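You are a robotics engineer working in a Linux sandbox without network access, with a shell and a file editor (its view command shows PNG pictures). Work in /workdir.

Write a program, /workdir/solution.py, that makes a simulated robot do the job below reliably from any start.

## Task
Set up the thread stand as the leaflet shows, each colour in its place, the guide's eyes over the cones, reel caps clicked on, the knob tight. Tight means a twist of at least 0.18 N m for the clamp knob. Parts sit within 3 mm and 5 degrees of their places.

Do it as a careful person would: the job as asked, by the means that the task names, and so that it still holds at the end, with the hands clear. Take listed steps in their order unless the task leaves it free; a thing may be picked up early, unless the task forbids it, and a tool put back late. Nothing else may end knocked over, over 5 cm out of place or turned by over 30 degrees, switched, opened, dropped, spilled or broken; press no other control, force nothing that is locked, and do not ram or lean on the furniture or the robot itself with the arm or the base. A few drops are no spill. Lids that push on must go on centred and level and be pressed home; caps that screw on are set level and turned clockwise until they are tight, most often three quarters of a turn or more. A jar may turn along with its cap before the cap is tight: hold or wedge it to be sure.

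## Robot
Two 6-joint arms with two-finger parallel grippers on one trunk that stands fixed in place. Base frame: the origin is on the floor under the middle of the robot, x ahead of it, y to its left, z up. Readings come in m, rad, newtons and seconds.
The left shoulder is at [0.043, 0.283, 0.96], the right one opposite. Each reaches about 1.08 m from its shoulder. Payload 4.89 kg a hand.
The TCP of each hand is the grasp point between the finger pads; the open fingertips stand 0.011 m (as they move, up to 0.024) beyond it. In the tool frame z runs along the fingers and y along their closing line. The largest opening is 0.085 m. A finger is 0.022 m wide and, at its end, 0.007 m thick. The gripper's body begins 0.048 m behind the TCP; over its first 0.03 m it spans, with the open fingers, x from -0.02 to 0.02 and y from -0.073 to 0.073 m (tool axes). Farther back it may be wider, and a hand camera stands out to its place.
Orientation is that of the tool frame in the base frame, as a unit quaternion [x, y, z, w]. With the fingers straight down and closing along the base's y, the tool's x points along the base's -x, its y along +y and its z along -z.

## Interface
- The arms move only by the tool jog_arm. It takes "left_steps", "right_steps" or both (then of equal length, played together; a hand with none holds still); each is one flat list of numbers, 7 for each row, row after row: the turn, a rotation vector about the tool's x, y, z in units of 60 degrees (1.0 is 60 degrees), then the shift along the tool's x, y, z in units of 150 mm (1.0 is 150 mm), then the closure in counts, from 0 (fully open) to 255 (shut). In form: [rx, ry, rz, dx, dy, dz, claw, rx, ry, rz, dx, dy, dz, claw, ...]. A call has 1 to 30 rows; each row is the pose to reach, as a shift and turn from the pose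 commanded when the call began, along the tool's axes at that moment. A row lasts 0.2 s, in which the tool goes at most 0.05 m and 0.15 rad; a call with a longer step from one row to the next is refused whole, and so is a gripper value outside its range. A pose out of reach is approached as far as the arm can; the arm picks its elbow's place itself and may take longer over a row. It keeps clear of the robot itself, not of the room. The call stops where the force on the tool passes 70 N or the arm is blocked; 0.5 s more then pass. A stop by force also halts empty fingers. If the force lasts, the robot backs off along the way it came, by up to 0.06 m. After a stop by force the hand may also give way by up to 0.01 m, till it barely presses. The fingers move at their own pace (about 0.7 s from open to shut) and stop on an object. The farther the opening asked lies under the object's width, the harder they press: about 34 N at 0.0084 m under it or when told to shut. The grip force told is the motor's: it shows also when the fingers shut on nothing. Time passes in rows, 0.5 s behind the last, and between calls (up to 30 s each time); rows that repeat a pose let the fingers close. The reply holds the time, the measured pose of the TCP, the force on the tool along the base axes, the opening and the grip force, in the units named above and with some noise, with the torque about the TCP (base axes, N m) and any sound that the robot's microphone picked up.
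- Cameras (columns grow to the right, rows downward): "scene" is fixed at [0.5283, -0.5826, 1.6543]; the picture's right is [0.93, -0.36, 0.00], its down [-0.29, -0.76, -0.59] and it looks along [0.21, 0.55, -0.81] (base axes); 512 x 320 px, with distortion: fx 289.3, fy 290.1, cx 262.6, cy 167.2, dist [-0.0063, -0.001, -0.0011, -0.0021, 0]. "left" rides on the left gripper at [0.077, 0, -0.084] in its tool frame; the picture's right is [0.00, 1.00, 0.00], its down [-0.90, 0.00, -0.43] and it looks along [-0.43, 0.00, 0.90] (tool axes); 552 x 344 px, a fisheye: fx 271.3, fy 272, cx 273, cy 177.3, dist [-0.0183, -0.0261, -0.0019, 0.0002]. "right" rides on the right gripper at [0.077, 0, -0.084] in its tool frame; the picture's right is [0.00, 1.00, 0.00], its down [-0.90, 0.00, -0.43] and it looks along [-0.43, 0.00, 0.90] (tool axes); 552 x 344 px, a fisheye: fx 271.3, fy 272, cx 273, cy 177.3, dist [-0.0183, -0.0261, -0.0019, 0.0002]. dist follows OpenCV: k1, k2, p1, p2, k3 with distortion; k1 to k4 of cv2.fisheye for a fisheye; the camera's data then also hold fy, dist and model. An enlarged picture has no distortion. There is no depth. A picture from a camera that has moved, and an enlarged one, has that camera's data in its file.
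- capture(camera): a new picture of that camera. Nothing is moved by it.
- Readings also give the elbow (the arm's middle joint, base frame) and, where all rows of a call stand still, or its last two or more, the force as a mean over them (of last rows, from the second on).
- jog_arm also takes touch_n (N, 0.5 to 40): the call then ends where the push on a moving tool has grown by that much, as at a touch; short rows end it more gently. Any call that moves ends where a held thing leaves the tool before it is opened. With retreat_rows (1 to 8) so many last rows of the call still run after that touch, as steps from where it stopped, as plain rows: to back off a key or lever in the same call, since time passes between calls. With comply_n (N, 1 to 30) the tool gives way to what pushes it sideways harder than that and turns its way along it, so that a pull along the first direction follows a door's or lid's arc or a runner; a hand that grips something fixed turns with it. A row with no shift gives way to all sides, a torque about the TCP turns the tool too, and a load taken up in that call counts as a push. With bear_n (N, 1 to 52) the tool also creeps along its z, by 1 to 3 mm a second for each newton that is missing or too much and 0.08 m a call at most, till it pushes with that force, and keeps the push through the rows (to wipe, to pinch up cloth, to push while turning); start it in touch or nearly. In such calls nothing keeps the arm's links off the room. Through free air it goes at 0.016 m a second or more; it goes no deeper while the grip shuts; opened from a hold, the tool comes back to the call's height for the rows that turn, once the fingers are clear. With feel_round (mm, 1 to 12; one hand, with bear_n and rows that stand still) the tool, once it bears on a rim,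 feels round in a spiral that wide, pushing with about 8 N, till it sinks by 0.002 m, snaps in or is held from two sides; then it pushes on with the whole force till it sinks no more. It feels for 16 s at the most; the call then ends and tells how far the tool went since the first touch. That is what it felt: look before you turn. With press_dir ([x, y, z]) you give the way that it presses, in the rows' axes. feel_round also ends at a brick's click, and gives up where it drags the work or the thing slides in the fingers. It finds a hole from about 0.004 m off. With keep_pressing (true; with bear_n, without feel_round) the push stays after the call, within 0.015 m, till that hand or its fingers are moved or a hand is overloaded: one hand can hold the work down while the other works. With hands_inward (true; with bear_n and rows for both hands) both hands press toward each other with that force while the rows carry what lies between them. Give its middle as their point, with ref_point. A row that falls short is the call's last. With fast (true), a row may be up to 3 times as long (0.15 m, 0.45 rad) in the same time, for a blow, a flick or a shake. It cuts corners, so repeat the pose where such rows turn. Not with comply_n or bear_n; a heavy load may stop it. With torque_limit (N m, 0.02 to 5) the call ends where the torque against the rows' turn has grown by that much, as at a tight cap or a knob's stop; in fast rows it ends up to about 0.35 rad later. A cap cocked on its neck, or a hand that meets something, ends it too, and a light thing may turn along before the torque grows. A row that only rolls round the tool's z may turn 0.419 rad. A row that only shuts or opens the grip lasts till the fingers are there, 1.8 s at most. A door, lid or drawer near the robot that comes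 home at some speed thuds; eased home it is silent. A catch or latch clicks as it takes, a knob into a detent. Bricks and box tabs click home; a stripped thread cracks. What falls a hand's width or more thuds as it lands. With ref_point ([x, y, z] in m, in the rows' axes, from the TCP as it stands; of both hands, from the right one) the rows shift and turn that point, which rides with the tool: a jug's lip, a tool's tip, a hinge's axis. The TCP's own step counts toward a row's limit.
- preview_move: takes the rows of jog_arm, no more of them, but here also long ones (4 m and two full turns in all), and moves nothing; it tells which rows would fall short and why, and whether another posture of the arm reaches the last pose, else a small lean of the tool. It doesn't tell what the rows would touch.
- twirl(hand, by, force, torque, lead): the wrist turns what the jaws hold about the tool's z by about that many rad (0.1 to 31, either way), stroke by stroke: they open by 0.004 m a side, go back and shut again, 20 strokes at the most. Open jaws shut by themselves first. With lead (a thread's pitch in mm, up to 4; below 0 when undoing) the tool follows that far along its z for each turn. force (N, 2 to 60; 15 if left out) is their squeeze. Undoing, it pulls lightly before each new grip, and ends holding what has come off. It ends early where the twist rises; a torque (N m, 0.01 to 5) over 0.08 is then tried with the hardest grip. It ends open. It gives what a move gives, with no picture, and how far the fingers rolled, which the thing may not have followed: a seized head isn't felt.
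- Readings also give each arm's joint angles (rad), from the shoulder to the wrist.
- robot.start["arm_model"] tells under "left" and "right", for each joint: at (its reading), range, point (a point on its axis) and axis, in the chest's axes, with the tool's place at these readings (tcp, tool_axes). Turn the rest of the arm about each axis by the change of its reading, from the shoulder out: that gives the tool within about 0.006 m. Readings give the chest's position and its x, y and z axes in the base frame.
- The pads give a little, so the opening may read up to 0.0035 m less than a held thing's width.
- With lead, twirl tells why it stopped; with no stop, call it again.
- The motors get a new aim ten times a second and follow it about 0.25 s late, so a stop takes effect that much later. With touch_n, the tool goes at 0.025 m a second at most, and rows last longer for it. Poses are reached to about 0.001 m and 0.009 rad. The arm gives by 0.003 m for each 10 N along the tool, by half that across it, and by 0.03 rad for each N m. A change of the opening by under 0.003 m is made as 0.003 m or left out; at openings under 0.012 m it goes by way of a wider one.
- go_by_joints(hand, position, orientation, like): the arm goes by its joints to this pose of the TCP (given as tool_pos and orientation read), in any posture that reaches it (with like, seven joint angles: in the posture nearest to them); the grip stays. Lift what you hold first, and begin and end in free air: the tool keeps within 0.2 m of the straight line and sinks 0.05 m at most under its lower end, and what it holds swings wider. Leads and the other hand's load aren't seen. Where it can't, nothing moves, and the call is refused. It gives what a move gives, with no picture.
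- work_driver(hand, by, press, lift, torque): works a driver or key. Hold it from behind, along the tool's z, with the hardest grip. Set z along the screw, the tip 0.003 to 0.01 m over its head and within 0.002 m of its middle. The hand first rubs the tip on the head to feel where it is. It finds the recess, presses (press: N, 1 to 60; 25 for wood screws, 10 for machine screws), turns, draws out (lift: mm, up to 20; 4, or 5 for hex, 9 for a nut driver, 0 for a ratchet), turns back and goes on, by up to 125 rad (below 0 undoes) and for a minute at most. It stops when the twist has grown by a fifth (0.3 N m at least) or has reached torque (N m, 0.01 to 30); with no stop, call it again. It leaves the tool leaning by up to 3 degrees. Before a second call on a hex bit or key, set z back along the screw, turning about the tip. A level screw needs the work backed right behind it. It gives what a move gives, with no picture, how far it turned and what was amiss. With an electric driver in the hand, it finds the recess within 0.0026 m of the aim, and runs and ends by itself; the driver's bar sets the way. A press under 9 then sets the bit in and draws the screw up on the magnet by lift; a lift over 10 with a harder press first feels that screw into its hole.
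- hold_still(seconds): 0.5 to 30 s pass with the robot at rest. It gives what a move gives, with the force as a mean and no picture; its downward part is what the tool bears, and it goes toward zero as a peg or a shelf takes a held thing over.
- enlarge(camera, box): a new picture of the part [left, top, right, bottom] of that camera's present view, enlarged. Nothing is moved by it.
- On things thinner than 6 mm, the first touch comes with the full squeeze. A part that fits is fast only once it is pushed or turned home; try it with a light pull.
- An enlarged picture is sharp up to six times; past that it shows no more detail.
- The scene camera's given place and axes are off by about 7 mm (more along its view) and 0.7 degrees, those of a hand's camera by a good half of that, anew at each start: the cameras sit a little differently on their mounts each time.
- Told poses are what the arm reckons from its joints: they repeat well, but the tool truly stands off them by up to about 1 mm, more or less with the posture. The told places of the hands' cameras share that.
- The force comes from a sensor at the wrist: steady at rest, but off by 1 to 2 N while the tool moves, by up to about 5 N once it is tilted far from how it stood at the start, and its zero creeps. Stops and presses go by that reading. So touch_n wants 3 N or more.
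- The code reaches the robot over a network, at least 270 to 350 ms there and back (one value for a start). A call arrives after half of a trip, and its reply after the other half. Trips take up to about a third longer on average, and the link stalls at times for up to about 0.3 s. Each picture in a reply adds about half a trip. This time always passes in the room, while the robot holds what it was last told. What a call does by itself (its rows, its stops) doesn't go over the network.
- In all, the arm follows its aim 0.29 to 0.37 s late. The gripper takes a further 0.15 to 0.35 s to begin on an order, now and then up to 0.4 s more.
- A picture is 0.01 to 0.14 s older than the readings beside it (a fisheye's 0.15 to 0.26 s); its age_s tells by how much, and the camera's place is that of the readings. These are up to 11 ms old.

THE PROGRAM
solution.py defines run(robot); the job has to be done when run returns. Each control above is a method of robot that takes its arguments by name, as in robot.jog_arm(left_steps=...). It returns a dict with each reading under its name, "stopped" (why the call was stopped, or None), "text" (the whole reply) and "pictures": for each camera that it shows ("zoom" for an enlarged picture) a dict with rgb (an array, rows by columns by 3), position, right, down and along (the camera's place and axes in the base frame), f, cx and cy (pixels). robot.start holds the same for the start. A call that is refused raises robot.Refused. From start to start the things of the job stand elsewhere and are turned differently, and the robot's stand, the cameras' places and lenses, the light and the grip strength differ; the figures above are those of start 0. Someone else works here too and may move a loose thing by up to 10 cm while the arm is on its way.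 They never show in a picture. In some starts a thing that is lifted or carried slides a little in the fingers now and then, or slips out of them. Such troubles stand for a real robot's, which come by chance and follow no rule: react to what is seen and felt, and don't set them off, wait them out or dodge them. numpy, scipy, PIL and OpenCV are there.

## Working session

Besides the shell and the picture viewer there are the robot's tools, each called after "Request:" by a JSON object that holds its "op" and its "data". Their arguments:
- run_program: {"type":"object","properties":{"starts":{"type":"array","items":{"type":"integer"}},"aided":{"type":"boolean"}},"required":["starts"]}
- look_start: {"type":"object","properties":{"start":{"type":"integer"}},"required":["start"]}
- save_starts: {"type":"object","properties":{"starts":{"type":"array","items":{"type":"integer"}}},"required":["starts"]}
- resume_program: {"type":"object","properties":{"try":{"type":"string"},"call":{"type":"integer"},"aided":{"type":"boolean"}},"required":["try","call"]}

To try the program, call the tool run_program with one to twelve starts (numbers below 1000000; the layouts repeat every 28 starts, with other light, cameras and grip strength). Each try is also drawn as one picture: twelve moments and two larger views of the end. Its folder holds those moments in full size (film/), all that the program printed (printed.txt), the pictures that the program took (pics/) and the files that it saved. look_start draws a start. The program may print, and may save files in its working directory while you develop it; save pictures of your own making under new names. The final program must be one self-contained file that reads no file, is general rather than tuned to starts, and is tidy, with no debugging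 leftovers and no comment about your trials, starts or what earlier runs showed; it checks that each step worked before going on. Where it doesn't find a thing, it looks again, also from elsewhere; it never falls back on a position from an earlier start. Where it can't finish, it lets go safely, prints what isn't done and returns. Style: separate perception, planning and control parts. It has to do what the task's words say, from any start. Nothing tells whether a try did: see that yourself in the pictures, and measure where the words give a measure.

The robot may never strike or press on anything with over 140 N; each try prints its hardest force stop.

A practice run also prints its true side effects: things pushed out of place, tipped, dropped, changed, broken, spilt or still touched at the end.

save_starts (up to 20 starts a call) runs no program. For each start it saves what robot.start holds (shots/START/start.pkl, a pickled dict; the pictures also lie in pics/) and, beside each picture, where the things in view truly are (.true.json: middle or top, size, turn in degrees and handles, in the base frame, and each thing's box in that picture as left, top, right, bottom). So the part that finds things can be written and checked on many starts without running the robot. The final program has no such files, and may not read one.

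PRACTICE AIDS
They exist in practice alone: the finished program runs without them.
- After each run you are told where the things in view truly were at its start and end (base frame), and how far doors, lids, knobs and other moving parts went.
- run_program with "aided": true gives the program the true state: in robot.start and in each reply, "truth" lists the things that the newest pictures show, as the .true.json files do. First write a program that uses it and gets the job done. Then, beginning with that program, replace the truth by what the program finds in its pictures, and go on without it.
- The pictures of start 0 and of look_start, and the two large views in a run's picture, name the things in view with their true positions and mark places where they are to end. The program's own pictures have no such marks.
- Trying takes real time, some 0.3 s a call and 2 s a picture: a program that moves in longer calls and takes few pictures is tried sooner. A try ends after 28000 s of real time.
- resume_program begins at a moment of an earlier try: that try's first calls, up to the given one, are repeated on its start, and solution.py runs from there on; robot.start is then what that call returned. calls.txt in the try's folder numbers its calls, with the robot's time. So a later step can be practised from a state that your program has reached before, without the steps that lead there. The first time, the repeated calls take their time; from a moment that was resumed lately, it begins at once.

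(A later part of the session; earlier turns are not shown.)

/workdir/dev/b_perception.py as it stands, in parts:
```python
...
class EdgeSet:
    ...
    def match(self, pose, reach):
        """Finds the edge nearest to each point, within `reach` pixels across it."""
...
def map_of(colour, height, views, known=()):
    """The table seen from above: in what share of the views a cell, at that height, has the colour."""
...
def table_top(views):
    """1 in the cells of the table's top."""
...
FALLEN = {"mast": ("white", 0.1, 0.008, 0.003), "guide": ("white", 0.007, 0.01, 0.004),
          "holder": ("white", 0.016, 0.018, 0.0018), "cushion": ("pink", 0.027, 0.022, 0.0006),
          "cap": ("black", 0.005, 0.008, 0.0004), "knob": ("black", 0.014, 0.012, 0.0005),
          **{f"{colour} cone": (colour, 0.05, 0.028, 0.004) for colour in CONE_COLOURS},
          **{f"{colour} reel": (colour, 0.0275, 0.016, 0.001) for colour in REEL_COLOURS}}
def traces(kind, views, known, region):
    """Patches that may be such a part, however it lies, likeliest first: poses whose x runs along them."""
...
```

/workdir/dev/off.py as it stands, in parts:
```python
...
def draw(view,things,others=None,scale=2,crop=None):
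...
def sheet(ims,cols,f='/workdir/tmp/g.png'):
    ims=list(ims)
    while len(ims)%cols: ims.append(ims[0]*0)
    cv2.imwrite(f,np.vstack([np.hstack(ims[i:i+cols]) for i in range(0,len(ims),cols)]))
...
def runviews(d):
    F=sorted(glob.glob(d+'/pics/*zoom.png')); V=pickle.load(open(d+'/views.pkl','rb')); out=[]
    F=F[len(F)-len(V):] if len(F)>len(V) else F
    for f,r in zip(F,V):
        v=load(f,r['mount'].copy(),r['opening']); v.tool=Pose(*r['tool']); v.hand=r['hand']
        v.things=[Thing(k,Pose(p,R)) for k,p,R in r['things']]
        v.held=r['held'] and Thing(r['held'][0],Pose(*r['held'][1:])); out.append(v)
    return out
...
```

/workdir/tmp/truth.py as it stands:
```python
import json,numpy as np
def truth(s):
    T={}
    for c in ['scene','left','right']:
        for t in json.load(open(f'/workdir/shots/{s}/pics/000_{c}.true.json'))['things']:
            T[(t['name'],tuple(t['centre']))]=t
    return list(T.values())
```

```bash
cd /workdir; sed -n 213,285p runs/021_start127/log.txt | cut -c1-220
```

```text
== green reel right cost 3.1 Grip(width=0.03, floor=0.035, crossing=0.048, azimuths=None, offset=0.0, cost=0.0, spare=0.016) 0 base
  jog left 23 {}  t 306.4 p [0.4184 0.498  1.1199] off [-1.6 -2.  -0.1] F [ 0.3 -0.7 -0.4] M [0.11 0.01 0.  ] open 0.0320 []
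  jog right 14 {}  t 310.6 p [ 0.7043 -0.5195  0.8988] off [-0.2685 -0.3284 -0.5527] F [ 0.2 -0.1 -0.3] M [0.04 0.05 0.04] open 0.0460 []
  view 30 t 310.6
refit green reel sup 0.99 n 115 shift [ 0.5  1.3 -0.4] turn [0. 0. 0.]
  jog right 5 {}  t 313.1 p [ 0.7043 -0.5182  0.8387] off [-0.7746 -0.3239  0.3069] F [ 0.2 -0.1 -1. ] M [0.05 0.   0.03] open 0.0460 []
  view 31 t 313.1
refit green reel sup 0.98 n 117 shift [-0.2  0.3  0.5] turn [0. 0. 0.]
  jog right 2 {}  t 315.1 p [ 0.7049 -0.5173  0.8269] off [-0.0049  0.3095 -0.0025] F [ 0.3  0.1 -0.7] M [0.01 0.01 0.01] open 0.0460 []
  jog right 6 {'touch_n': 4.5}  t 317.3 p [ 0.7052 -0.5174  0.8011] off [0.2951 0.2095 0.1243] F [ 0.   0.8 -0.7] M [-0.05  0.   -0.01] open 0.0455 []
  jog right 1 {}  t 319.5 p [ 0.7052 -0.5174  0.8012] off [0.2951 0.2095 0.2243] F [-0.2  0.5 -0.2] M [ 0.   -0.03  0.01] open 0.0292 []
  jog right 4 {}  t 321.2 p [ 0.705  -0.5174  0.8207] off [ 0.0951  0.2095 -0.2757] F [ 0.1  0.4 -1.2] M [-0.02 -0.01  0.  ] open 0.0292 []
  jog right 23 {}  t 326.9 p [ 0.9557 -0.105   0.8952] off [ 0.7283 -0.3182 -0.3277] F [ 0.7 -0.6 -0.5] M [0.14 0.11 0.05] open 0.0292 []
  view 32 t 326.9
held green reel sup 0.96 n 89 shift [-1.1 -0.4  0.1] turn [-0.1  0.1 -0. ] in tool [ 1.1 -0.1 -0.4]
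track base sup 0.95 n 66 shift [-0.2  0.3  0.3] turn [ 0.  0. -0.]
  jog right 2 {}  t 328.8 p [ 0.9561 -0.1042  0.8955] off [ 0.2035 -0.0253  0.0214] F [ 0.2 -0.3 -0.4] M [0.1  0.03 0.03] open 0.0292 []
  jog right 28 {'touch_n': 5.0} stopped in row 9 (right hand): the force on the tool changed by as much as was asked; the commanded pose now l t 331.5 p [ 0.9563 -0.1044  0.8793] off [ 0.4035 -0.2253 69.4214] F [ 0.1 -0.
enter 0 [0. 0. 0.] height 64.4
  jog right 3 {}  t 333.1 p [ 0.9562 -0.1047  0.895 ] off [ 0.2786 -0.5222 -0.3001] F [ 0.4 -0.3 -1. ] M [0.09 0.01 0.03] open 0.0292 []
  jog right 2 {}  t 334.4 p [ 0.9562 -0.1047  0.8948] off [ 0.2368 -0.4439 -0.4551] F [ 0.6 -0.7 -1.1] M [0.14 0.04 0.05] open 0.0292 []
  view 33 t 334.4
held green reel sup 0.92 n 88 shift [-0.   0.5  0.1] turn [ 0.  -0.1 -0. ] in tool [-0.1  0.5 -0.1]
track base sup 0.94 n 67 shift [0.2 0.2 0. ] turn [ 0.  0. -0.]
  jog right 2 {}  t 336.3 p [ 0.9562 -0.1047  0.8948] off [ 0.0049 -0.2001 -0.3869] F [ 0.  -0.8 -1.1] M [ 0.16 -0.03  0.04] open 0.0292 []
  jog right 28 {'touch_n': 5.0} stopped in row 9 (right hand): the force on the tool changed by as much as was asked; the commanded pose now l t 338.9 p [ 0.9563 -0.1046  0.8793] off [ 0.1049 -0.1001 69.7131] F [ 0.  -0.
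enter 1 [0. 0. 0.] height 64.5
  jog right 2 {}  t 340.3 p [ 0.9563 -0.1046  0.8829] off [ 0.1043 -0.0755 -0.4   ] F [ 0.2 -0.2 -0.4] M [0.08 0.04 0.03] open 0.0292 []
  jog right 2 {}  t 341.7 p [ 0.9557 -0.1052  0.884 ] off [ 0.6726 -0.4235  0.1695] F [-0.5 -0.7 -1. ] M [ 0.15 -0.07  0.02] open 0.0292 []
  jog right 27 {'touch_n': 5.0} stopped in row 25 (right hand): the force on the tool changed by as much as was asked; the commanded pose now  t 347.6 p [ 0.9554 -0.1042  0.8152] off [0.3726 0.5765 7.3695] F [ 0.7 -0.4  
enter 2 [-1.2 -0.3  0. ] height 0.4
  jog right 1 {}  t 349.1 p [ 0.9554 -0.1041  0.8152] off [0.3628 0.6827 0.    ] F [ 0.3 -0.2  0.4] M [0.08 0.08 0.05] open 0.0380 []
  jog right 4 {}  t 350.8 p [ 0.9557 -0.1051  0.8538] off [ 0.3    -1.     -0.1695] F [ 0.3 -0.7 -0.7] M [0.15 0.03 0.06] open 0.0380 []
  view 34 t 350.8
track base sup 0.97 n 36 shift [-0.1  0.  -0. ] turn [0.  0.  0.1]
SAY green reel r15 tries 2 h 0.4>0.4 | sup 0.64 [1.1 1.9 5.5] tilt 0.7 yaw -0.0
SETBACK the green reel does not sit in its place
  jog right 5 {}  t 353.8 p [ 0.9558 -0.105   0.894 ] off [0.1 0.1 0.2] F [ 0.5 -0.5 -0.2] M [0.12 0.08 0.03] open 0.0380 []
  jog right 17 {}  t 358.1 p [ 0.6549 -0.141   1.1877] off [-0.1342 -1.      0.5769] F [ 0.3 -0.1 -0.8] M [0.07 0.02 0.02] open 0.0851 []
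  view 35 t 358.1
  jog right 12 {}  t 362.2 p [ 0.655  -0.4209  1.1865] off [-0.0342 -0.9    -0.6231] F [ 0.6 -0.1 -0.6] M [0.06 0.08 0.01] open 0.0851 []
  view 36 t 362.2
  jog right 12 {}  t 366.0 p [ 0.4197 -0.4999  1.1191] off [-0.3  0.1 -0.9] F [-0.3  0.2 -0.4] M [ 0.03 -0.02  0.03] open 0.0851 []
  jog left 16 {}  t 371.0 p [0.6551 0.1404 1.1867] off [ 0.0658  0.4    -0.4231] F [-0.6 -0.4  0.6] M [ 0.03 -0.07  0.03] open 0.0851 []
  view 37 t 371.0
  jog left 12 {}  t 374.8 p [0.6545 0.4203 1.1871] off [-0.5342  0.3    -0.0231] F [-0.3 -0.5  0. ] M [ 0.04 -0.05  0.04] open 0.0851 []
  view 38 t 374.8
    base [ 0.8714 -0.0336  0.7398] 113
    leaflet [ 1.0349 -0.0502  0.7438] -95
    block [ 0.8836 -0.3576  0.74  ] -94
    guide [ 0.6485 -0.1127  0.7399] 77
    purple reel [ 0.9298 -0.4767  0.7401] 0
    cushion [ 0.7938 -0.3885  0.7402] 0
    knob [ 0.7229 -0.2626  0.7395] 0
    cap [ 0.8523 -0.5007  0.7393] 0
    cap [ 0.9782 -0.2473  0.7392] 0
    mast [ 0.8181 -0.0565  0.7538] 113
    holder [ 0.8995 -0.1195  0.7538] 113
    holder [ 0.864  -0.0368  0.7538] 113
    holder [0.8286 0.0459 0.7538] 113
    red cone [ 0.8995 -0.1195  0.7578] 113
    yellow cone [ 0.864  -0.0368  0.7578] 113
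    blue cone [0.8286 0.0459 0.7578] 113
    green reel [ 0.9577 -0.1054  0.7573] 33
SAY    looked round: base 0.89 missing []
== green reel right cost 4.8 Grip(width=0.03, floor=0.035, crossing=0.048, azimuths=None, offset=0.0, cost=0.0, spare=0.016) 0 base
  jog left 12 {}  t 381.5 p [0.4198 0.5005 1.12  ] off [-0.2  0.5  0. ] F [ 0.6 -0.5  0. ] M [0.07 0.04 0.01] open 0.0851 []
  jog right 22 {}  t 387.5 p [ 0.954  -0.1056  0.8888] off [ 0.0217 -0.0808 -0.2502] F [-0.3 -0.2 -0.4] M [ 0.1  -0.03  0.03] open 0.0465 []
  view 39 t 387.5
refit green reel sup 0.72 n 45 shift [-1.7  0.3 -0.5] turn [0. 0. 0.]
  jog right 4 {}  t 389.9 p [ 0.9526 -0.1057  0.8462] off [ 0.3664 -0.4764  0.4023] F [-0.1 -0.3 -0.9] M [ 0.09 -0.03  0.05] open 0.0465 []
  view 40 t 389.9
refit green reel sup 0.00 n 0 shift [0. 0. 0.] turn [0. 0. 0.]
```

```bash
cd /workdir; grep -n "stroke\|wrench\|knob height\|tight" runs/021_start143/log.txt | cut -c1-100 | awk 'NR<60 || NR%25==0' | head -120
```

```text
433:SAY knob height 5.9, guide askew -0.3
438:stroke 55 True
444:wrench left 20.0 met -0.013 az 70.2
446:wrench left 18.0 met -0.003 az 67.9
448:wrench left 16.0 met 0.044 az 66.3
450:wrench left 15.2 met 0.077 az 65.3
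452:wrench left 14.4 met 0.053 az 64.4
454:wrench left 13.6 met 0.053 az 64.0
456:wrench left 12.8 met 0.012 az 63.0
458:wrench left 10.8 met 0.056 az 61.1
460:wrench left 10.0 met 0.030 az 60.1
462:wrench left 8.0 met 0.044 az 58.1
464:wrench left 7.2 met 0.065 az 57.4
466:wrench left 6.4 met 0.081 az 56.4
468:wrench left 5.6 met 0.088 az 55.7
470:wrench left 4.8 met 0.068 az 54.8
472:wrench left 4.0 met 0.111 az 54.4
474:wrench left 3.2 met 0.089 az 53.5
476:wrench left 2.4 met 0.032 az 52.4
478:wrench left 0.4 met 0.064 az 50.4
480:wrench left 0.0 met 0.032 az 50.0
481:stroke 20 False
487:stroke 37 True
493:wrench left 20.0 met 0.023 az 69.8
495:wrench left 18.0 met -0.026 az 67.9
497:wrench left 16.0 met 0.044 az 65.7
499:wrench left 15.2 met 0.055 az 65.3
501:wrench left 14.4 met 0.009 az 64.3
503:wrench left 12.4 met 0.028 az 62.3
505:wrench left 10.4 met 0.013 az 60.1
507:wrench left 8.4 met 0.016 az 58.1
509:wrench left 6.4 met 0.040 az 56.0
511:wrench left 5.6 met 0.011 az 55.6
513:wrench left 3.6 met 0.000 az 53.6
515:wrench left 1.6 met 0.038 az 51.5
517:wrench left 0.0 met 0.045 az 49.9
518:stroke 20 False
524:stroke 56 True
530:wrench left 20.0 met 0.022 az 70.1
532:wrench left 18.0 met 0.002 az 68.0
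534:wrench left 16.0 met 0.016 az 65.8
536:wrench left 14.0 met 0.111 az 63.9
538:wrench left 13.2 met 0.056 az 63.1
540:wrench left 12.4 met 0.100 az 62.3
542:wrench left 11.6 met 0.102 az 61.3
544:wrench left 10.8 met 0.091 az 60.8
546:wrench left 10.0 met 0.080 az 59.8
548:wrench left 9.2 met 0.068 az 59.4
550:wrench left 8.4 met 0.057 az 58.3
552:wrench left 7.6 met 0.091 az 57.4
554:wrench left 6.8 met 0.046 az 56.5
556:wrench left 6.0 met 0.078 az 55.9
558:wrench left 5.2 met 0.055 az 55.3
560:wrench left 4.4 met 0.078 az 54.4
562:wrench left 3.6 met 0.067 az 53.3
564:wrench left 2.8 met 0.030 az 52.6
566:wrench left 0.8 met 0.109 az 50.8
568:wrench left 0.0 met 0.068 az 49.8
570:wrench left 0.0 met 0.045 az 49.8
609:wrench left 8.4 met 0.110 az 58.9
666:wrench left 6.4 met 0.087 az 56.6
723:wrench left 3.6 met 0.064 az 53.4
787:wrench left 16.0 met 0.022 az 66.2
844:wrench left 10.4 met 0.098 az 60.6
901:wrench left 4.0 met 0.022 az 54.2
957:stroke 20 False
1015:wrench left 0.4 met 0.086 az 50.5
1079:wrench left 8.4 met 0.066 az 58.8
1136:wrench left 5.6 met 0.045 az 55.6
1200:wrench left 16.0 met -0.010 az 65.9
1257:wrench left 2.0 met 0.040 az 52.4
1321:wrench left 16.0 met 0.045 az 66.2
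1382:wrench left 16.0 met 0.046 az 66.4
1439:wrench left 13.2 met 0.041 az 63.5
1496:wrench left 7.6 met 0.042 az 57.6
1553:wrench left 4.4 met 0.057 az 54.7
1610:wrench left 3.6 met 0.088 az 53.6
1667:wrench left 0.0 met 0.055 az 50.1
1723:stroke 20 False
1788:wrench left 15.2 met 0.021 az 65.3
1845:wrench left 14.4 met 0.078 az 64.7
1902:wrench left 14.8 met 0.204 az 65.0
1979:wrench left 0.0 met 0.193 az 71.5
```

```bash
cd /workdir; sed -n 425,452p runs/021_start143/log.txt | cut -c1-330; echo ...; sed -n 1880,2010p runs/021_start143/log.txt | grep -v "^  jog right 3" | cut -c1-260
```

```text
  view 66 t 607.4
track base sup 0.93 n 54 shift [ 1.6 -0.4 -0.4] turn [0. 0. 0.]
SAY knob r25 tries 2 h 6.0>6.0 | sup 0.84 [ 0.6 -0.5  4.5] tilt 0.7 yaw -0.0
  jog right 10 {}  t 611.9 p [ 0.9121 -0.0373  1.0271] off [-0.899  -0.0659  0.5371] F [ 0.7 -0.1 -0.7] M [0.07 0.07 0.02] open 0.0445 []
  view 67 t 611.9
track base sup 0.97 n 42 shift [-0.2  0.9 -0.1] turn [0.  0.  0.1]
track guide sup 0.96 n 74 shift [-0.4 -1.6 -0.2] turn [1.  0.1 0.8]
knob sup 0.79 n 76 shift [0.  0.1 5.9] turn [0.1 0.2 0. ]
SAY knob height 5.9, guide askew -0.3
  jog right 2 {}  t 614.1 p [ 0.9121 -0.0386  1.0128] off [-0.3335 -0.5348  0.5601] F [1.1 0.1 0.4] M [-0.02  0.12  0.05] open 0.0445 []
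  jog right 6 {'touch_n': 4.5}  t 616.3 p [ 0.9124 -0.038   0.9862] off [-0.0335  0.0652 -0.0399] F [1.1 0.2 0.2] M [-0.01  0.13  0.04] open 0.0445 []
  jog right 1 {}  t 618.5 p [ 0.9124 -0.038   0.9864] off [-0.0335  0.0652  0.1601] F [1.1 0.3 0.3] M [-0.04  0.12  0.03] open 0.0276 []
  jog right 13 {'torque_limit': 0.168} stopped in row 9 (right hand): the torque grew by the amount asked; the commanded pose is now the measured one t 622.6 p [ 0.906  -0.0308  0.9861] off [-0.0662 -6.3895 -0.1399] F [ 1.6 -0.8 -0.2] M [0.05 0.07 0.04] open 0.0279 []
stroke 55 True
  jog right 1 {}  t 624.2 p [ 0.906  -0.0308  0.9861] off [ 0. -0.  0.] F [ 1.4 -1.  -0.2] M [0.14 0.11 0.08] open 0.0404 []
  jog right 8 {}  t 626.9 p [ 0.9122 -0.0384  0.9862] off [-0.3451 -0.5166  0.1   ] F [ 0.9  0.  -0.6] M [0.05 0.1  0.03] open 0.0404 []
  jog right 1 {}  t 628.1 p [ 0.912  -0.0376  0.9862] off [-0.4335  0.4652 -0.0399] F [ 0.7  0.3 -0.1] M [-0.01  0.09  0.01] open 0.0404 []
  jog right 3 {}  t 629.7 p [ 0.912  -0.0376  0.9863] off [-0.3685  0.3954  0.0661] F [0.8 0.  0.3] M [-0.02  0.11  0.01] open 0.0404 []
  jog right 1 {}  t 631.3 p [ 0.912  -0.0377  0.9863] off [-0.3685  0.2954  0.0661] F [0.5 0.1 0.1] M [0.01 0.07 0.  ] open 0.0276 []
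wrench left 20.0 met -0.013 az 70.2
  jog right 3 {}  t 632.9 p [ 0.9118 -0.0377  0.9863] off [-0.2238  0.1599  0.0661] F [ 0.6  0.2 -0.4] M [0.05 0.11 0.01] open 0.0276 []
wrench left 18.0 met -0.003 az 67.9
  jog right 3 {}  t 634.5 p [ 0.9118 -0.0377  0.9863] off [0.116  0.0125 0.0661] F [ 1.2  0.1 -0.6] M [0.05 0.13 0.05] open 0.0276 []
wrench left 16.0 met 0.044 az 66.3
  jog right 3 {}  t 636.1 p [ 0.9117 -0.0377  0.9863] off [ 0.1504 -0.0498  0.0661] F [ 1.4 -0.2 -0.5] M [0.11 0.14 0.08] open 0.0276 []
wrench left 15.2 met 0.077 az 65.3
  jog right 3 {}  t 637.7 p [ 0.9116 -0.0378  0.9863] off [ 0.1839 -0.214   0.0661] F [ 1.1  0.1 -0.8] M [0.08 0.11 0.06] open 0.0276 []
wrench left 14.4 met 0.053 az 64.4
...
stroke 20 False
  jog right 1 {}  t 2024.8 p [ 0.9099 -0.0372  0.9864] off [ 0.5491 -0.9829  0.1211] F [ 2.1 -0.6 -0.2] M [0.1  0.22 0.12] open 0.0404 []
  jog right 1 {}  t 2027.7 p [ 0.9131 -0.0387  0.986 ] off [ 0.6665 -0.6348 -0.2399] F [ 1.8  0.1 -1. ] M [0.09 0.18 0.09] open 0.0404 []
  jog right 1 {}  t 2029.2 p [ 0.913  -0.0387  0.9864] off [ 0.4665 -0.5396  0.1961] F [ 1.8  0.  -0.4] M [0.06 0.22 0.09] open 0.0276 []
  jog right 13 {'torque_limit': 0.168} stopped in row 3 (right hand): the torque grew by the amount asked; the commanded pose is now the measured one t 2030.8 p [ 0.9106 -0.0376  0.9863] off [  4.629  -13.0896   0.0961] F [ 2.  -1.  -0.2] M [0.08 0.19 0.11] op
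stroke 12 True
  jog right 1 {}  t 2032.4 p [ 0.9109 -0.0377  0.9863] off [ 0.3 -0.1  0. ] F [ 1.9 -0.6 -0.3] M [0.11 0.21 0.11] open 0.0404 []
  jog right 2 {}  t 2033.8 p [ 0.9128 -0.0384  0.9864] off [0.1418 0.1152 0.1   ] F [ 1.8  0.2 -0.7] M [0.03 0.19 0.1 ] open 0.0404 []
  jog right 1 {}  t 2035.0 p [ 0.9127 -0.0384  0.9864] off [ 0.2665 -0.3348  0.1601] F [ 1.5  0.2 -0.3] M [0.01 0.17 0.07] open 0.0404 []
  jog right 1 {}  t 2038.1 p [ 0.9127 -0.0384  0.9864] off [ 0.2265 -0.2846  0.1361] F [ 1.3 -0.3  0. ] M [0.06 0.17 0.06] open 0.0279 []
wrench left 20.0 met -0.011 az 70.0
wrench left 18.0 met 0.040 az 68.1
wrench left 17.2 met 0.122 az 67.4
wrench left 16.4 met 0.239 az 66.6
wrench left 15.6 met 0.216 az 65.7
wrench left 14.8 met 0.204 az 65.0
wrench left 14.0 met 0.216 az 64.3
wrench left 13.2 met 0.181 az 63.6
wrench left 12.4 met 0.238 az 62.7
wrench left 11.6 met 0.215 az 62.1
wrench left 10.8 met 0.260 az 61.4
wrench left 10.0 met 0.248 az 60.4
wrench left 9.2 met 0.272 az 59.6
wrench left 8.4 met 0.214 az 58.6
wrench left 7.6 met 0.239 az 57.8
wrench left 6.8 met 0.262 az 57.1
wrench left 6.0 met 0.260 az 56.1
wrench left 5.2 met 0.288 az 55.5
SAY tight after 6.05 turns
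  jog right 1 {}  t 2067.2 p [ 0.9106 -0.0376  0.9863] off [ 0.5771 -0.739   0.0361] F [ 1.8 -0.6 -0.2] M [0.1  0.19 0.11] open 0.0445 []
  jog right 4 {}  t 2069.0 p [ 0.9107 -0.0378  1.0259] off [ 0.6771 -0.939  -0.3639] F [ 1.5 -0.6 -0.9] M [0.14 0.13 0.08] open 0.0445 []
  view 68 t 2069.0
track base sup 0.91 n 48 shift [ 0.2 -1.1  0.1] turn [ 0.   0.  -0.1]
track guide sup 0.89 n 74 shift [ 0.2  1.4 -0.4] turn [ 0.2  0.2 -6.2]
knob sup 0.82 n 76 shift [ 0.1 -0.2  0. ] turn [ 0.4 -0.1  0. ]
SAY knob height 0.0, guide askew -6.5
  jog right 7 {}  t 2072.3 p [ 0.9125 -0.0385  1.0259] off [-0.3599 -0.3639 -0.0651] F [ 1.7 -0.2 -0.5] M [0.09 0.19 0.09] open 0.0445 []
  view 69 t 2072.3
track base sup 0.98 n 30 shift [-0.7 -1.   0.1] turn [ 0.  0. -0.]
track guide sup 0.99 n 67 shift [ 0.4  0.5 -0.2] turn [0.2 0.2 0.1]
knob sup 0.81 n 76 shift [ 0.  -0.1  0.1] turn [-0.  -0.1  0. ]
SAY knob height 0.1, guide askew -6.3
  jog right 2 {}  t 2074.4 p [ 0.9134 -0.0388  1.0122] off [ 0.8809 -0.1511  0.343 ] F [1.6 0.1 0.3] M [-0.03  0.19  0.08] open 0.0445 []
  jog right 6 {'touch_n': 4.5}  t 2076.6 p [ 0.9135 -0.0392  0.9863] off [ 0.9809 -0.5511  0.443 ] F [ 1.7 -0.4 -0.1] M [0.06 0.19 0.1 ] open 0.0445 []
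  jog right 1 {}  t 2080.8 p [ 0.9135 -0.0393  0.9863] off [ 0.9809 -0.6511  0.443 ] F [ 1.5 -0.6  1.4] M [0.08 0.2  0.11] open 0.0279 []
wrench left 6.3 met -0.009 az 70.0
wrench left 4.3 met -0.013 az 71.7
wrench left 2.3 met 0.020 az 73.9
wrench left 0.3 met 0.173 az 75.7
  jog right 1 {}  t 2087.2 p [ 0.9148 -0.039   0.9862] off [ 1.2145 -0.025   0.343 ] F [ 1.7  0.3 -0.2] M [-0.03  0.21  0.09] open 0.0445 []
  jog right 2 {}  t 2088.6 p [ 0.9138 -0.0389  1.0265] off [ 1.2809 -0.2511  0.643 ] F [ 1.6 -0.1 -0.4] M [0.05 0.19 0.07] open 0.0445 []
  view 70 t 2088.6
track base sup 0.95 n 27 shift [ 0.2  0.8 -0.1] turn [0. 0. 0.]
track guide sup 0.97 n 69 shift [ 0.1 -0.2 -0. ] turn [0.  0.1 4.4]
knob sup 0.82 n 76 shift [0.1 0.1 0. ] turn [0. 0. 0.]
SAY knob height 0.0, guide askew -1.9
  jog right 2 {}  t 2090.7 p [ 0.9135 -0.038   1.0114] off [ 0.6449  0.0044 -0.3296] F [ 1.8  0.  -0.4] M [0.05 0.21 0.09] open 0.0445 []
  jog right 6 {'touch_n': 4.5}  t 2092.9 p [ 0.9133 -0.0385  0.9858] off [ 0.4449 -0.4956  0.0704] F [ 1.6  0.2 -0.2] M [-0.01  0.19  0.08] open 0.0445 []
  jog right 1 {}  t 2096.5 p [ 0.9133 -0.0386  0.9861] off [ 0.4449 -0.5956  0.3704] F [ 1.9 -0.3  0.1] M [0.04 0.19 0.1 ] open 0.0279 []
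wrench left 1.9 met -0.036 az 70.1
wrench left 0.0 met 0.116 az 71.4
  jog right 1 {}  t 2099.6 p [ 0.9134 -0.0387  0.9861] off [ 0.2123 -0.5807  0.3704] F [1.7 0.  0. ] M [0.01 0.2  0.09] open 0.0445 []
  jog right 2 {}  t 2101.2 p [ 0.9127 -0.0384  1.0259] off [-0.1551 -0.3956  0.1704] F [ 1.9 -0.3 -0.5] M [0.07 0.21 0.09] open 0.0445 []
  view 71 t 2101.2
track base sup 0.84 n 34 shift [ 0.1  0.2 -0.1] turn [0.  0.  0.1]
track guide sup 0.94 n 71 shift [ 0.1  0.  -0.1] turn [ 0.   0.  -0.1]
knob sup 0.80 n 76 shift [ 0.  -0.2  0.3] turn [ 0.1 -0.   0. ]
SAY knob height 0.3, guide askew -2.0
  jog right 2 {}  t 2103.2 p [ 0.9128 -0.0386  1.0117] off [-0.2459 -0.725   0.1724] F [ 1.5 -0.1 -0.1] M [0.04 0.17 0.07] open 0.0445 []
  jog right 6 {'touch_n': 4.5}  t 2105.4 p [ 0.9133 -0.038   0.9853] off [ 0.2541 -0.125  -0.2276] F [ 1.6 -0.2  0.6] M [-0.03  0.2   0.09] open 0.0445 []
  jog right 1 {}  t 2109.2 p [ 0.9131 -0.0381  0.9857] off [ 0.0541 -0.225   0.1724] F [ 2.2 -0.1 -0.1] M [0.   0.09 0.08] open 0.0279 []
wrench left 2.0 met 0.003 az 69.8
wrench left 0.0 met 0.193 az 71.5
  jog right 1 {}  t 2112.4 p [ 0.9134 -0.0383  0.9856] off [ 0.0056 -0.3049  0.0724] F [1.7 0.  0.2] M [-0.01  0.22  0.09] open 0.0445 []
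  jog right 2 {}  t 2113.8 p [ 0.9133 -0.0383  1.0255] off [ 0.2541 -0.425  -0.0276] F [ 1.5  0.  -0.2] M [0.02 0.19 0.08] open 0.0445 []
  view 72 t 2113.8
track base sup 0.89 n 34 shift [ 0.1  0.4 -0.3] turn [0.  0.  0.1]
track guide sup 0.97 n 69 shift [-0.3 -1.   0.3] turn [0.1 0.1 0. ]
knob sup 0.82 n 76 shift [-0.1 -0.   0.3] turn [ 0. -0.  0.]
SAY knob height 0.3, guide askew -1.9
  jog right 2 {}  t 2115.9 p [ 0.9134 -0.0382  1.0116] off [0.5758 0.132  0.0472] F [ 1.9 -0.1  0.3] M [-0.01  0.24  0.1 ] open 0.0445 []
  jog right 6 {'touch_n': 4.5}  t 2118.1 p [ 0.9133 -0.0385  0.9851] off [ 0.4758 -0.168  -0.4528] F [ 1.3 -0.1  0.1] M [0.02 0.18 0.07] open 0.0445 []
  jog right 1 {}  t 2121.5 p [ 0.9132 -0.0385  0.9854] off [ 0.3758 -0.168  -0.1528] F [1.5 0.2 0.4] M [-0.02  0.19  0.08] open 0.0279 []
wrench left 1.9 met -0.033 az 69.9
wrench left 0.0 met 0.129 az 71.5
  jog right 1 {}  t 2124.7 p [ 0.9134 -0.0386  0.9854] off [ 0.2346 -0.1503 -0.1528] F [1.7 0.4 0.1] M [-0.05  0.21  0.07] open 0.0445 []
  jog right 2 {}  t 2126.1 p [ 0.913  -0.0385  1.0258] off [ 0.1758 -0.168   0.2472] F [ 2.2  0.1 -0.5] M [0.04 0.25 0.11] open 0.0445 []
  view 73 t 2126.1
track base sup 0.87 n 34 shift [ 0.   0.1 -0.1] turn [0.  0.  0.1]
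track guide sup 0.93 n 71 shift [-0.1  0.2 -0. ] turn [ 0.   0.1 -0.2]
knob sup 0.81 n 76 shift [-0.1 -0.1  0.5] turn [-0.  -0.1  0. ]
SAY knob height 0.5, guide askew -2.2
  jog right 22 {}  t 2132.2 p [ 0.4201 -0.5001  1.1193] off [ 0.1 -0.1 -0.7] F [ 0.9 -0.3  0.5] M [ 0.05  0.13 -0.04] open 0.0445 []
```

```bash
cd /workdir; cat > tmp/t45.py <<'E'
exec(open('/workdir/dev/off.py').read())
V=runviews('/workdir/runs/021_start127')
ims=[]
for i in (34,39,40):
    v=V[i]; ims.append(draw(v,[t for t in v.things if t.kind in('green reel','base')],v.things,scale=1))
print([im.shape for im in ims])
h=max(im.shape[0] for im in ims); w=max(im.shape[1] for im in ims)
ims=[cv2.copyMakeBorder(im,0,h-im.shape[0],0,w-im.shape[1],0) for im in ims]
sheet(ims,3)
E
python tmp/t45.py
```

```text
[(552, 552, 3), (552, 552, 3), (552, 552, 3)]
```

View /workdir/tmp/g.png

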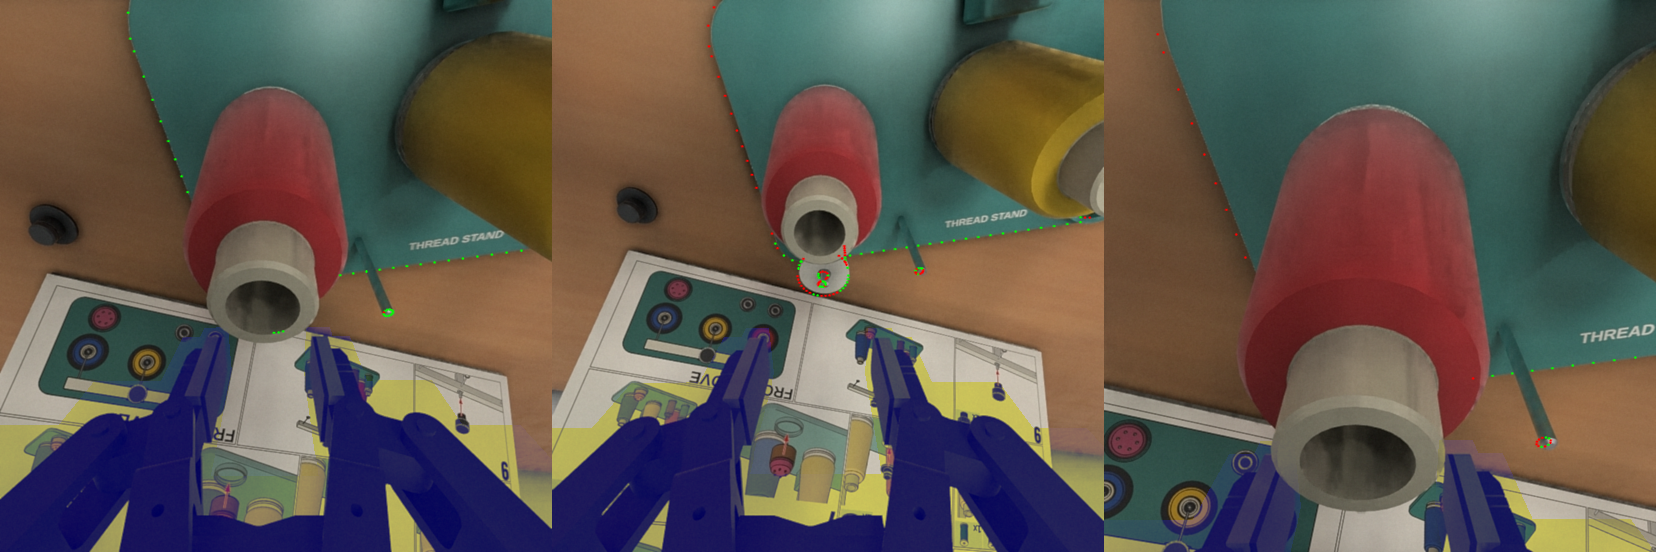

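```bash
cd /workdir; for d in runs/021_* runs/020_*; do python - $d <<'E'
import sys,re
d=sys.argv[1]; L=open(d+'/log.txt').read().splitlines()
seqs=[];cur=None;tight=None;trips=0;strokes=[]
for l in L:
    m=re.match(r'wrench left ([\d.]+) met (\S+) az (\S+)',l)
    if m:
        if cur is None: cur=[];seqs.append(cur)
        cur.append((float(m[3]),float(m[2])))
    elif l.startswith(('stroke','SAY')):
        cur=None
        if l.startswith('stroke'): strokes.append(l.split()[1]+l.split()[2][0])
        if 'tight after' in l: tight=len(seqs)-1; turns=l.split()[3]
if tight is None: print(d,'-'); sys.exit()
print(d[5:],turns,'wrenches',tight+1,'last strokes',' '.join(strokes[-3:]))
s=seqs[tight]; print('    T:',' '.join('%.1f:%.2f'%(s[0][0]-a,m) for a,m in s))
for s in seqs[tight+1:]: print('    S:',' '.join('%.1f:%.2f'%(a-s[0][0],m) for a,m in s))
E
done
```

```text
021_start103 6.06 wrenches 1 last strokes 150F 150F 82T
    T: 0.0:0.00 1.4:0.07 2.2:0.14 2.8:0.18 3.6:0.21 4.3:0.21 5.2:0.23 6.1:0.22 6.7:0.24 7.7:0.27 8.3:0.24 9.2:0.29
    S: 0.0:-0.02 1.8:0.01 4.2:0.02 4.2:0.02
021_start120 6.05 wrenches 5 last strokes 20F 130F 57T
    T: 0.0:0.01 1.8:-0.00 3.4:0.19 4.2:0.25 4.8:0.22 5.9:0.29
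    S: 0.0:0.03 1.9:-0.00
021_start125 6.05 wrenches 1 last strokes 130F 130F 98T
    T: 0.0:0.01 1.7:0.01 3.5:0.15 4.2:0.15 5.2:0.16 5.8:0.14 6.6:0.14 7.4:0.18 8.1:0.18 8.8:0.21 10.1:0.21 10.7:0.21 11.4:0.20 12.3:0.19 12.9:0.19 13.9:0.26 14.5:0.24 15.4:0.28 16.2:0.28 17.0:0.27 17.6:0.23 18.6:0.28 19.2:0.28
    S: 0.0:-0.00 1.9:0.02 1.9:0.02
runs/021_start127 -
021_start130 6.04 wrenches 1 last strokes 110F 110F 88T
    T: 0.0:0.02 1.8:0.01 3.6:0.14 4.4:0.12 5.0:0.14 5.9:0.14 6.5:0.16 7.3:0.16 8.4:0.20 9.1:0.19 9.9:0.23 10.6:0.21 11.4:0.23 12.1:0.24 12.8:0.24 13.8:0.27 14.4:0.29
    S: 0.0:0.00 2.1:0.02 2.6:0.01
021_start132 6.05 wrenches 1 last strokes 110F 110F 89T
    T: 0.0:0.01 1.5:0.20 2.4:0.21 3.1:0.20 3.8:0.21 4.5:0.20 5.3:0.25 6.0:0.25 6.8:0.25 7.7:0.33
    S: 0.0:0.02 2.0:0.00 2.5:0.02
021_start133 6.07 wrenches 2 last strokes 85T 19F 3T
    T: 0.0:0.03 2.0:-0.00 3.7:0.01 5.8:0.08 6.4:0.17 7.0:0.23 7.6:0.24 8.8:0.23 9.5:0.26 10.0:0.25 11.1:0.28
    S: 0.0:-0.01 2.1:-0.02 3.8:-0.01 3.8:-0.01
021_start135 6.08 wrenches 1 last strokes 110F 110F 101T
    T: 0.0:0.01 1.8:0.18 2.6:0.22 3.2:0.27 4.0:0.28 4.8:0.28 5.6:0.30
    S: 0.0:0.01 1.9:-0.01 3.8:0.02 4.7:-0.02
021_start138 6.04 wrenches 1 last strokes 120F 119F 16T
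    T: 0.0:-0.00 2.0:0.04 3.7:0.18 4.4:0.17 5.2:0.17 5.9:0.17 6.6:0.15 7.5:0.15 8.2:0.18 9.1:0.21 9.7:0.23 10.7:0.23 11.3:0.23 12.2:0.22 13.0:0.24 13.6:0.23 14.6:0.29
    S: 0.0:0.02 2.2:0.04 2.7:0.03
021_start139 6.10 wrenches 2 last strokes 85T 19F 2T
    T: 0.0:-0.01 1.7:-0.03 3.6:0.12 4.2:0.19 5.0:0.32
    S: 0.0:0.04 0.5:0.03 2.0:0.04
021_start143 6.05 wrenches 31 last strokes 53T 20F 12T
    T: 0.0:-0.01 1.9:0.04 2.6:0.12 3.4:0.24 4.3:0.22 5.0:0.20 5.7:0.22 6.4:0.18 7.3:0.24 7.9:0.21 8.6:0.26 9.6:0.25 10.4:0.27 11.4:0.21 12.2:0.24 12.9:0.26 13.9:0.26 14.5:0.29
    S: 0.0:-0.01 1.7:-0.01 3.9:0.02 5.7:0.17
    S: 0.0:-0.04 1.3:0.12
    S: 0.0:0.00 1.7:0.19
    S: 0.0:-0.03 1.6:0.13
021_start147 6.08 wrenches 2 last strokes 90T 19F 2T
    T: 0.0:-0.02 2.1:-0.02 4.1:0.00 5.7:0.28
    S: 0.0:-0.02 2.1:-0.01 2.4:-0.02
020_start100 6.07 wrenches 1 last strokes 110F 110F 98T
    T: 0.0:0.01 1.7:0.00 3.9:0.05 4.5:0.15 5.1:0.27 5.7:0.33
    S: 0.0:-0.03 2.1:-0.03 3.0:0.01
runs/020_start103 -
020_start106 6.10 wrenches 2 last strokes 20T 20F 2T
    T: 0.0:-0.00 2.1:-0.04 3.9:0.13 4.7:0.22 5.1:0.26 6.0:0.30
    S: 0.0:0.01 2.1:0.04 2.6:0.04
020_start109 6.06 wrenches 7 last strokes 53T 19F 3T
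    T: 0.0:-0.02 2.2:-0.02 4.1:0.10 4.9:0.24 5.5:0.26 6.3:0.22 6.9:0.23 7.9:0.27 8.6:0.24 9.3:0.24 10.0:0.22 10.9:0.24 11.8:0.24 12.4:0.23 13.3:0.28
    S: 0.0:0.01 2.0:0.02 3.0:0.02
020_start113 6.07 wrenches 1 last strokes 150F 150F 87T
    T: 0.0:0.01 1.9:0.06 2.6:0.19 3.3:0.22 3.9:0.25 4.6:0.26 5.6:0.26 6.2:0.28
    S: 0.0:0.02 2.0:-0.00 4.0:0.02 5.0:0.03
020_start117 6.05 wrenches 1 last strokes 110F 110F 84T
    T: 0.0:-0.01 1.9:0.05 2.5:0.14 3.3:0.17 4.1:0.17 4.8:0.17 5.5:0.20 6.4:0.18 7.3:0.21 7.9:0.21 8.7:0.22 9.5:0.23 10.2:0.27 11.1:0.27 12.0:0.25 12.7:0.26 13.5:0.25 14.1:0.25 15.3:0.26 15.9:0.27 16.7:0.27 17.7:0.30
    S: 0.0:-0.02 1.7:-0.02 2.2:-0.02
```

```bash
cd /workdir; grep -n "examined cap\|view \|ways\|SETBACK" runs/021_start139/log.txt | awk '/examined cap|SETBACK|ways/{print prev; print} {prev=$0}' | cut -c1-200 | grep -B2 -A0 "examined cap\|SETBACK" | grep -v "^--" | uniq | tail -50
```

```text
78:  view 10 t 93.2
80:SETBACK the holder is not where it was
96:   ways [(np.float32(0.9), 157, 0), (np.float32(0.4), 273, 111), (np.float32(0.4), 215, 111), (np.float32(0.39), 265, 111), (np.float32(0.39), 211, 111), (np.float32(0.38), 255, 111)]
189:  view 29 t 257.4
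196:SETBACK the right arm was stopped: stopped in row 7 (right hand): the held thing left the tool; the commanded pose is now the measured one
250:   ways [(np.float32(0.31), 159, 0), (np.float32(0.3), 220, 111), (np.float32(0.3), 220, 111), (np.float32(0.28), 270, 111), (np.float32(0.28), 223, 111), (np.float32(0.27), 261, 111)]
252:SETBACK the holder has not stayed where it was set down
328:   ways [(np.float32(0.91), 158, 0), (np.float32(0.38), 228, 111), (np.float32(0.37), 252, 111), (np.float32(0.37), 251, 111), (np.float32(0.34), 225, 111), (np.float32(0.33), 270, 111)]
503:  view 81 t 747.0
510:SETBACK the right arm was stopped: stopped in row 14 (right hand): the held thing left the tool; the commanded pose is now the measured one
522:   ways [(0.0, 0, 180), (0.0, 0, 117), (0.0, 0, 117), (0.0, 0, 117), (0.0, 0, 117), (0.0, 0, 117)]
523:SAY    examined cap sup 0.00 [ 1.328  -0.58    0.7398] tilt 0
526:   ways [(np.float32(0.7), 54, 117), (np.float32(0.69), 31, 117), (np.float32(0.63), 36, 117), (np.float32(0.61), 27, 117), (np.float32(0.59), 34, 117), (np.float32(0.57), 41, 117)]
527:SAY    examined cap sup 0.70 [ 1.0884 -0.0821  0.7535] tilt 117
546:SETBACK there is no way to bring the cap to its place
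558:   ways [(0.0, 0, 180), (0.0, 0, 117), (0.0, 0, 117), (0.0, 0, 117), (0.0, 0, 117), (0.0, 0, 117)]
559:SAY    examined cap sup 0.00 [ 1.3272 -0.5851  0.7398] tilt 0
564:   ways [(np.float32(0.34), 176, 117), (np.float32(0.33), 169, 117), (np.float32(0.28), 174, 117), (np.float32(0.25), 167, 117), (np.float32(0.22), 156, 117), (np.float32(0.22), 149, 117)]
565:SAY    examined cap sup 0.34 [ 0.8718 -0.626   0.7534] tilt 117
568:   ways [(np.float32(0.91), 22, 117), (np.float32(0.86), 32, 117), (np.float32(0.86), 15, 117), (np.float32(0.81), 41, 117), (np.float32(0.71), 21, 180), (np.float32(0.7), 17, 117)]
569:SAY    examined cap sup 0.86 [ 1.0207 -0.0102  0.7536] tilt 117
597:   ways [(0.0, 0, 180), (0.0, 0, 117), (0.0, 0, 117), (0.0, 0, 117), (0.0, 0, 117), (0.0, 0, 117)]
598:SAY    examined cap sup 0.00 [ 1.3308 -0.5432  0.7398] tilt 0
602:   ways [(np.float32(0.64), 62, 117), (np.float32(0.55), 62, 117), (np.float32(0.55), 41, 117), (np.float32(0.51), 63, 117), (np.float32(0.5), 78, 117), (np.float32(0.5), 39, 117)]
603:SAY    examined cap sup 0.64 [1.1532 0.3233 0.7535] tilt 117
622:SETBACK there is no way to bring the cap to its place
635:   ways [(np.float32(0.59), 29, 117), (np.float32(0.57), 32, 117), (np.float32(0.56), 54, 117), (np.float32(0.52), 25, 117), (np.float32(0.52), 21, 0), (np.float32(0.5), 32, 117)]
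636:SAY    examined cap sup 0.56 [ 1.0972 -0.0805  0.7535] tilt 117
641:   ways [(np.float32(0.95), 148, 117), (np.float32(0.94), 156, 117), (np.float32(0.94), 151, 117), (np.float32(0.86), 181, 117), (np.float32(0.53), 132, 117), (np.float32(0.53), 130, 117)]
642:SAY    examined cap sup 0.94 [ 0.8547 -0.1624  0.7532] tilt 117
683:   ways [(np.float32(0.96), 132, 117), (np.float32(0.96), 130, 117), (np.float32(0.95), 132, 117), (np.float32(0.94), 131, 117), (np.float32(0.88), 131, 117), (np.float32(0.73), 104, 180)]
684:SAY    examined cap sup 0.96 [0.7151 0.1405 0.7545] tilt 117
704:   ways [(np.float32(0.94), 104, 0), (np.float32(0.59), 130, 117), (np.float32(0.58), 136, 117), (np.float32(0.58), 133, 117), (np.float32(0.56), 134, 117), (np.float32(0.56), 133, 117)]
705:SAY    examined cap sup 0.94 [0.7198 0.142  0.7406] tilt 0
```

```bash
cd /workdir; sed -n 503,560p runs/021_start139/log.txt | grep -n "view\|jog" | cut -c1-150 | head -30; cat > tmp/t46.py <<'E'
exec(open('/workdir/dev/off.py').read())
V=runviews('/workdir/runs/021_start139')
top=table_top(V[:4])
L=open('/workdir/runs/021_start139/log.txt').read().splitlines()
for ids in ([82,83,84,85],):
    views=[V[i] for i in ids]; known=V[ids[-1]+1].things
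    print([t.kind for t in known])
    colour,_,height,area=FALLEN['cap']
    shown=map_of(colour,height,views,[t for t in known if t.kind!='base'])*top
    for p in traces('cap',views,known,top)[:12]: print(p.p)
    im=cv2.resize(np.uint8(np.dstack([shown*255,shown*255,top*80+shown*175])),None,fx=2,fy=2,interpolation=cv2.INTER_NEAREST)[::-1,::-1]
    ims=[(v.rgb[:,:,::-1]*255).astype(np.uint8) for v in views]
    top_row=np.hstack(ims[:2]); 
    out=np.vstack([np.hstack(ims[:2]),np.hstack(ims[2:]),cv2.copyMakeBorder(im,0,0,0,1104-im.shape[1],0)])
    cv2.imwrite('/workdir/tmp/g.png',out)
E
python tmp/t46.py
```

```text
1:  view 81 t 747.0
3:  jog right 2 {}  t 749.0 p [ 0.9865 -0.3782  0.7887] off [ 0.5025 -0.2639 -0.4673] F [-0.5 -0.1  0.1] M [ 0.03 -0.06  0.02] open 0.0307 []
4:  jog right 4 {'touch_n': 4.5}  t 750.7 p [ 0.9864 -0.3781  0.77  ] off [ 0.4025 -0.1639 -0.3542] F [-0.7 -0.3 -0.1] M [ 0.06 -0.09  0.02] open 0.03
5:  jog right 1 {}  t 752.5 p [ 0.9864 -0.3781  0.7701] off [ 0.4025 -0.1639 -0.2542] F [-0.6 -0.4  0. ] M [ 0.06 -0.07  0.02] open 0.0147 []
6:  jog right 4 {}  t 754.3 p [ 0.9859 -0.3776  0.79  ] off [-0.0975  0.3361 -0.3542] F [ 0.1 -0.5  0.1] M [0.08 0.04 0.  ] open 0.0147 []
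7:  jog right 17 {} stopped in row 14 (right hand): the held thing left the tool; the commanded pose is now the measured one t 757.9 p [ 0.8333 -0.089
9:  jog right 5 {}  t 759.9 p [ 0.8331 -0.089   0.9438] off [-0.2  0.4 -0.2] F [-0.3 -0.3 -0.6] M [ 0.05 -0.03  0.  ] open 0.0000 []
10:  jog right 14 {}  t 763.7 p [ 0.6552 -0.1392  1.1872] off [0.1658 0.8    0.0769] F [-0.7 -0.1 -0.6] M [ 0.02 -0.11  0.01] open 0.0853 []
11:  view 82 t 763.7
12:  jog right 12 {}  t 767.6 p [ 0.6554 -0.4197  1.1875] off [0.3658 0.3    0.3769] F [-0.4  0.4 -0.3] M [-0.03 -0.04 -0.02] open 0.0853 []
13:  view 83 t 767.6
14:  jog right 12 {}  t 771.5 p [ 0.4199 -0.5     1.1201] off [-0.1  0.   0.1] F [-0.3 -0.9 -0.1] M [ 0.14 -0.03  0.  ] open 0.0853 []
15:  jog left 16 {}  t 776.5 p [0.6546 0.14   1.1875] off [-0.4342  0.      0.3769] F [ 1.4 -0.5 -0.2] M [0.07 0.19 0.02] open 0.0848 []
16:  view 84 t 776.5
17:  jog left 12 {}  t 780.5 p [0.6549 0.42   1.1868] off [-0.1342  0.     -0.3231] F [ 2.  -1.  -0.7] M [0.13 0.25 0.03] open 0.0848 []
18:  view 85 t 780.5
19:  jog left 12 {}  t 785.4 p [0.4193 0.4993 1.1203] off [-0.7 -0.7  0.3] F [ 1.6 -0.4 -0.9] M [0.05 0.21 0.01] open 0.0848 []
22:  jog right 21 {}  t 790.6 p [ 0.9696 -0.1406  0.9989] off [-0.4464 -0.2995  0.1515] F [-0.1  0.   0. ] M [ 0.   -0.01 -0.01] open 0.0853 []
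23:  view 86 t 790.6
45:  jog right 4 {}  t 794.3 p [ 0.9698 -0.1404  1.0389] off [0.2 0.2 0. ] F [-0.4  0.3 -0.2] M [-0.03 -0.06 -0.03] open 0.0853 []
46:  jog right 14 {}  t 798.1 p [ 0.6552 -0.14    1.1866] off [ 0.1658  0.     -0.5231] F [-0.5 -0.1  0. ] M [ 0.03 -0.07  0.  ] open 0.0853 []
47:  view 87 t 798.1
48:  jog right 12 {}  t 802.1 p [ 0.656  -0.4195  1.1881] off [0.9658 0.5    0.9769] F [-0.8 -0.3  0.2] M [ 0.06 -0.09  0.02] open 0.0853 []
49:  view 88 t 802.1
50:  jog right 12 {}  t 806.1 p [ 0.4212 -0.5     1.1198] off [ 1.2  0.  -0.2] F [-0.6 -0.1  0.2] M [ 0.02 -0.06  0.02] open 0.0853 []
51:  jog left 16 {}  t 810.2 p [0.6551 0.1402 1.1874] off [0.0658 0.2    0.2769] F [ 1.5 -0.7 -0.6] M [0.08 0.19 0.03] open 0.0848 []
52:  view 89 t 810.2
53:  jog left 12 {}  t 814.1 p [0.6546 0.4201 1.1866] off [-0.4342  0.1    -0.5231] F [ 1.9 -0.7 -0.7] M [0.1  0.24 0.04] open 0.0848 []
54:  view 90 t 814.1
55:  jog left 12 {}  t 819.0 p [0.4194 0.4999 1.1196] off [-0.6 -0.1 -0.4] F [ 1.6 -0.5 -0.8] M [0.05 0.22 0.01] open 0.0848 []
['base', 'leaflet', 'block', 'guide', 'cushion', 'knob', 'mast', 'holder', 'holder', 'holder', 'red cone', 'yellow cone', 'blue cone', 'green reel', 'purple reel', 'cap']
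[ 1.328 -0.58   0.748]
[ 1.1115 -0.0888  0.748 ]
[ 0.816 -0.626  0.748]
[ 0.854  -0.1571  0.748 ]
[ 1.042 -0.004  0.748]
[ 0.874 -0.626  0.748]
[ 1.038 -0.026  0.748]
[ 1.328 -0.552  0.748]
[1.3282 0.5647 0.748 ]
```

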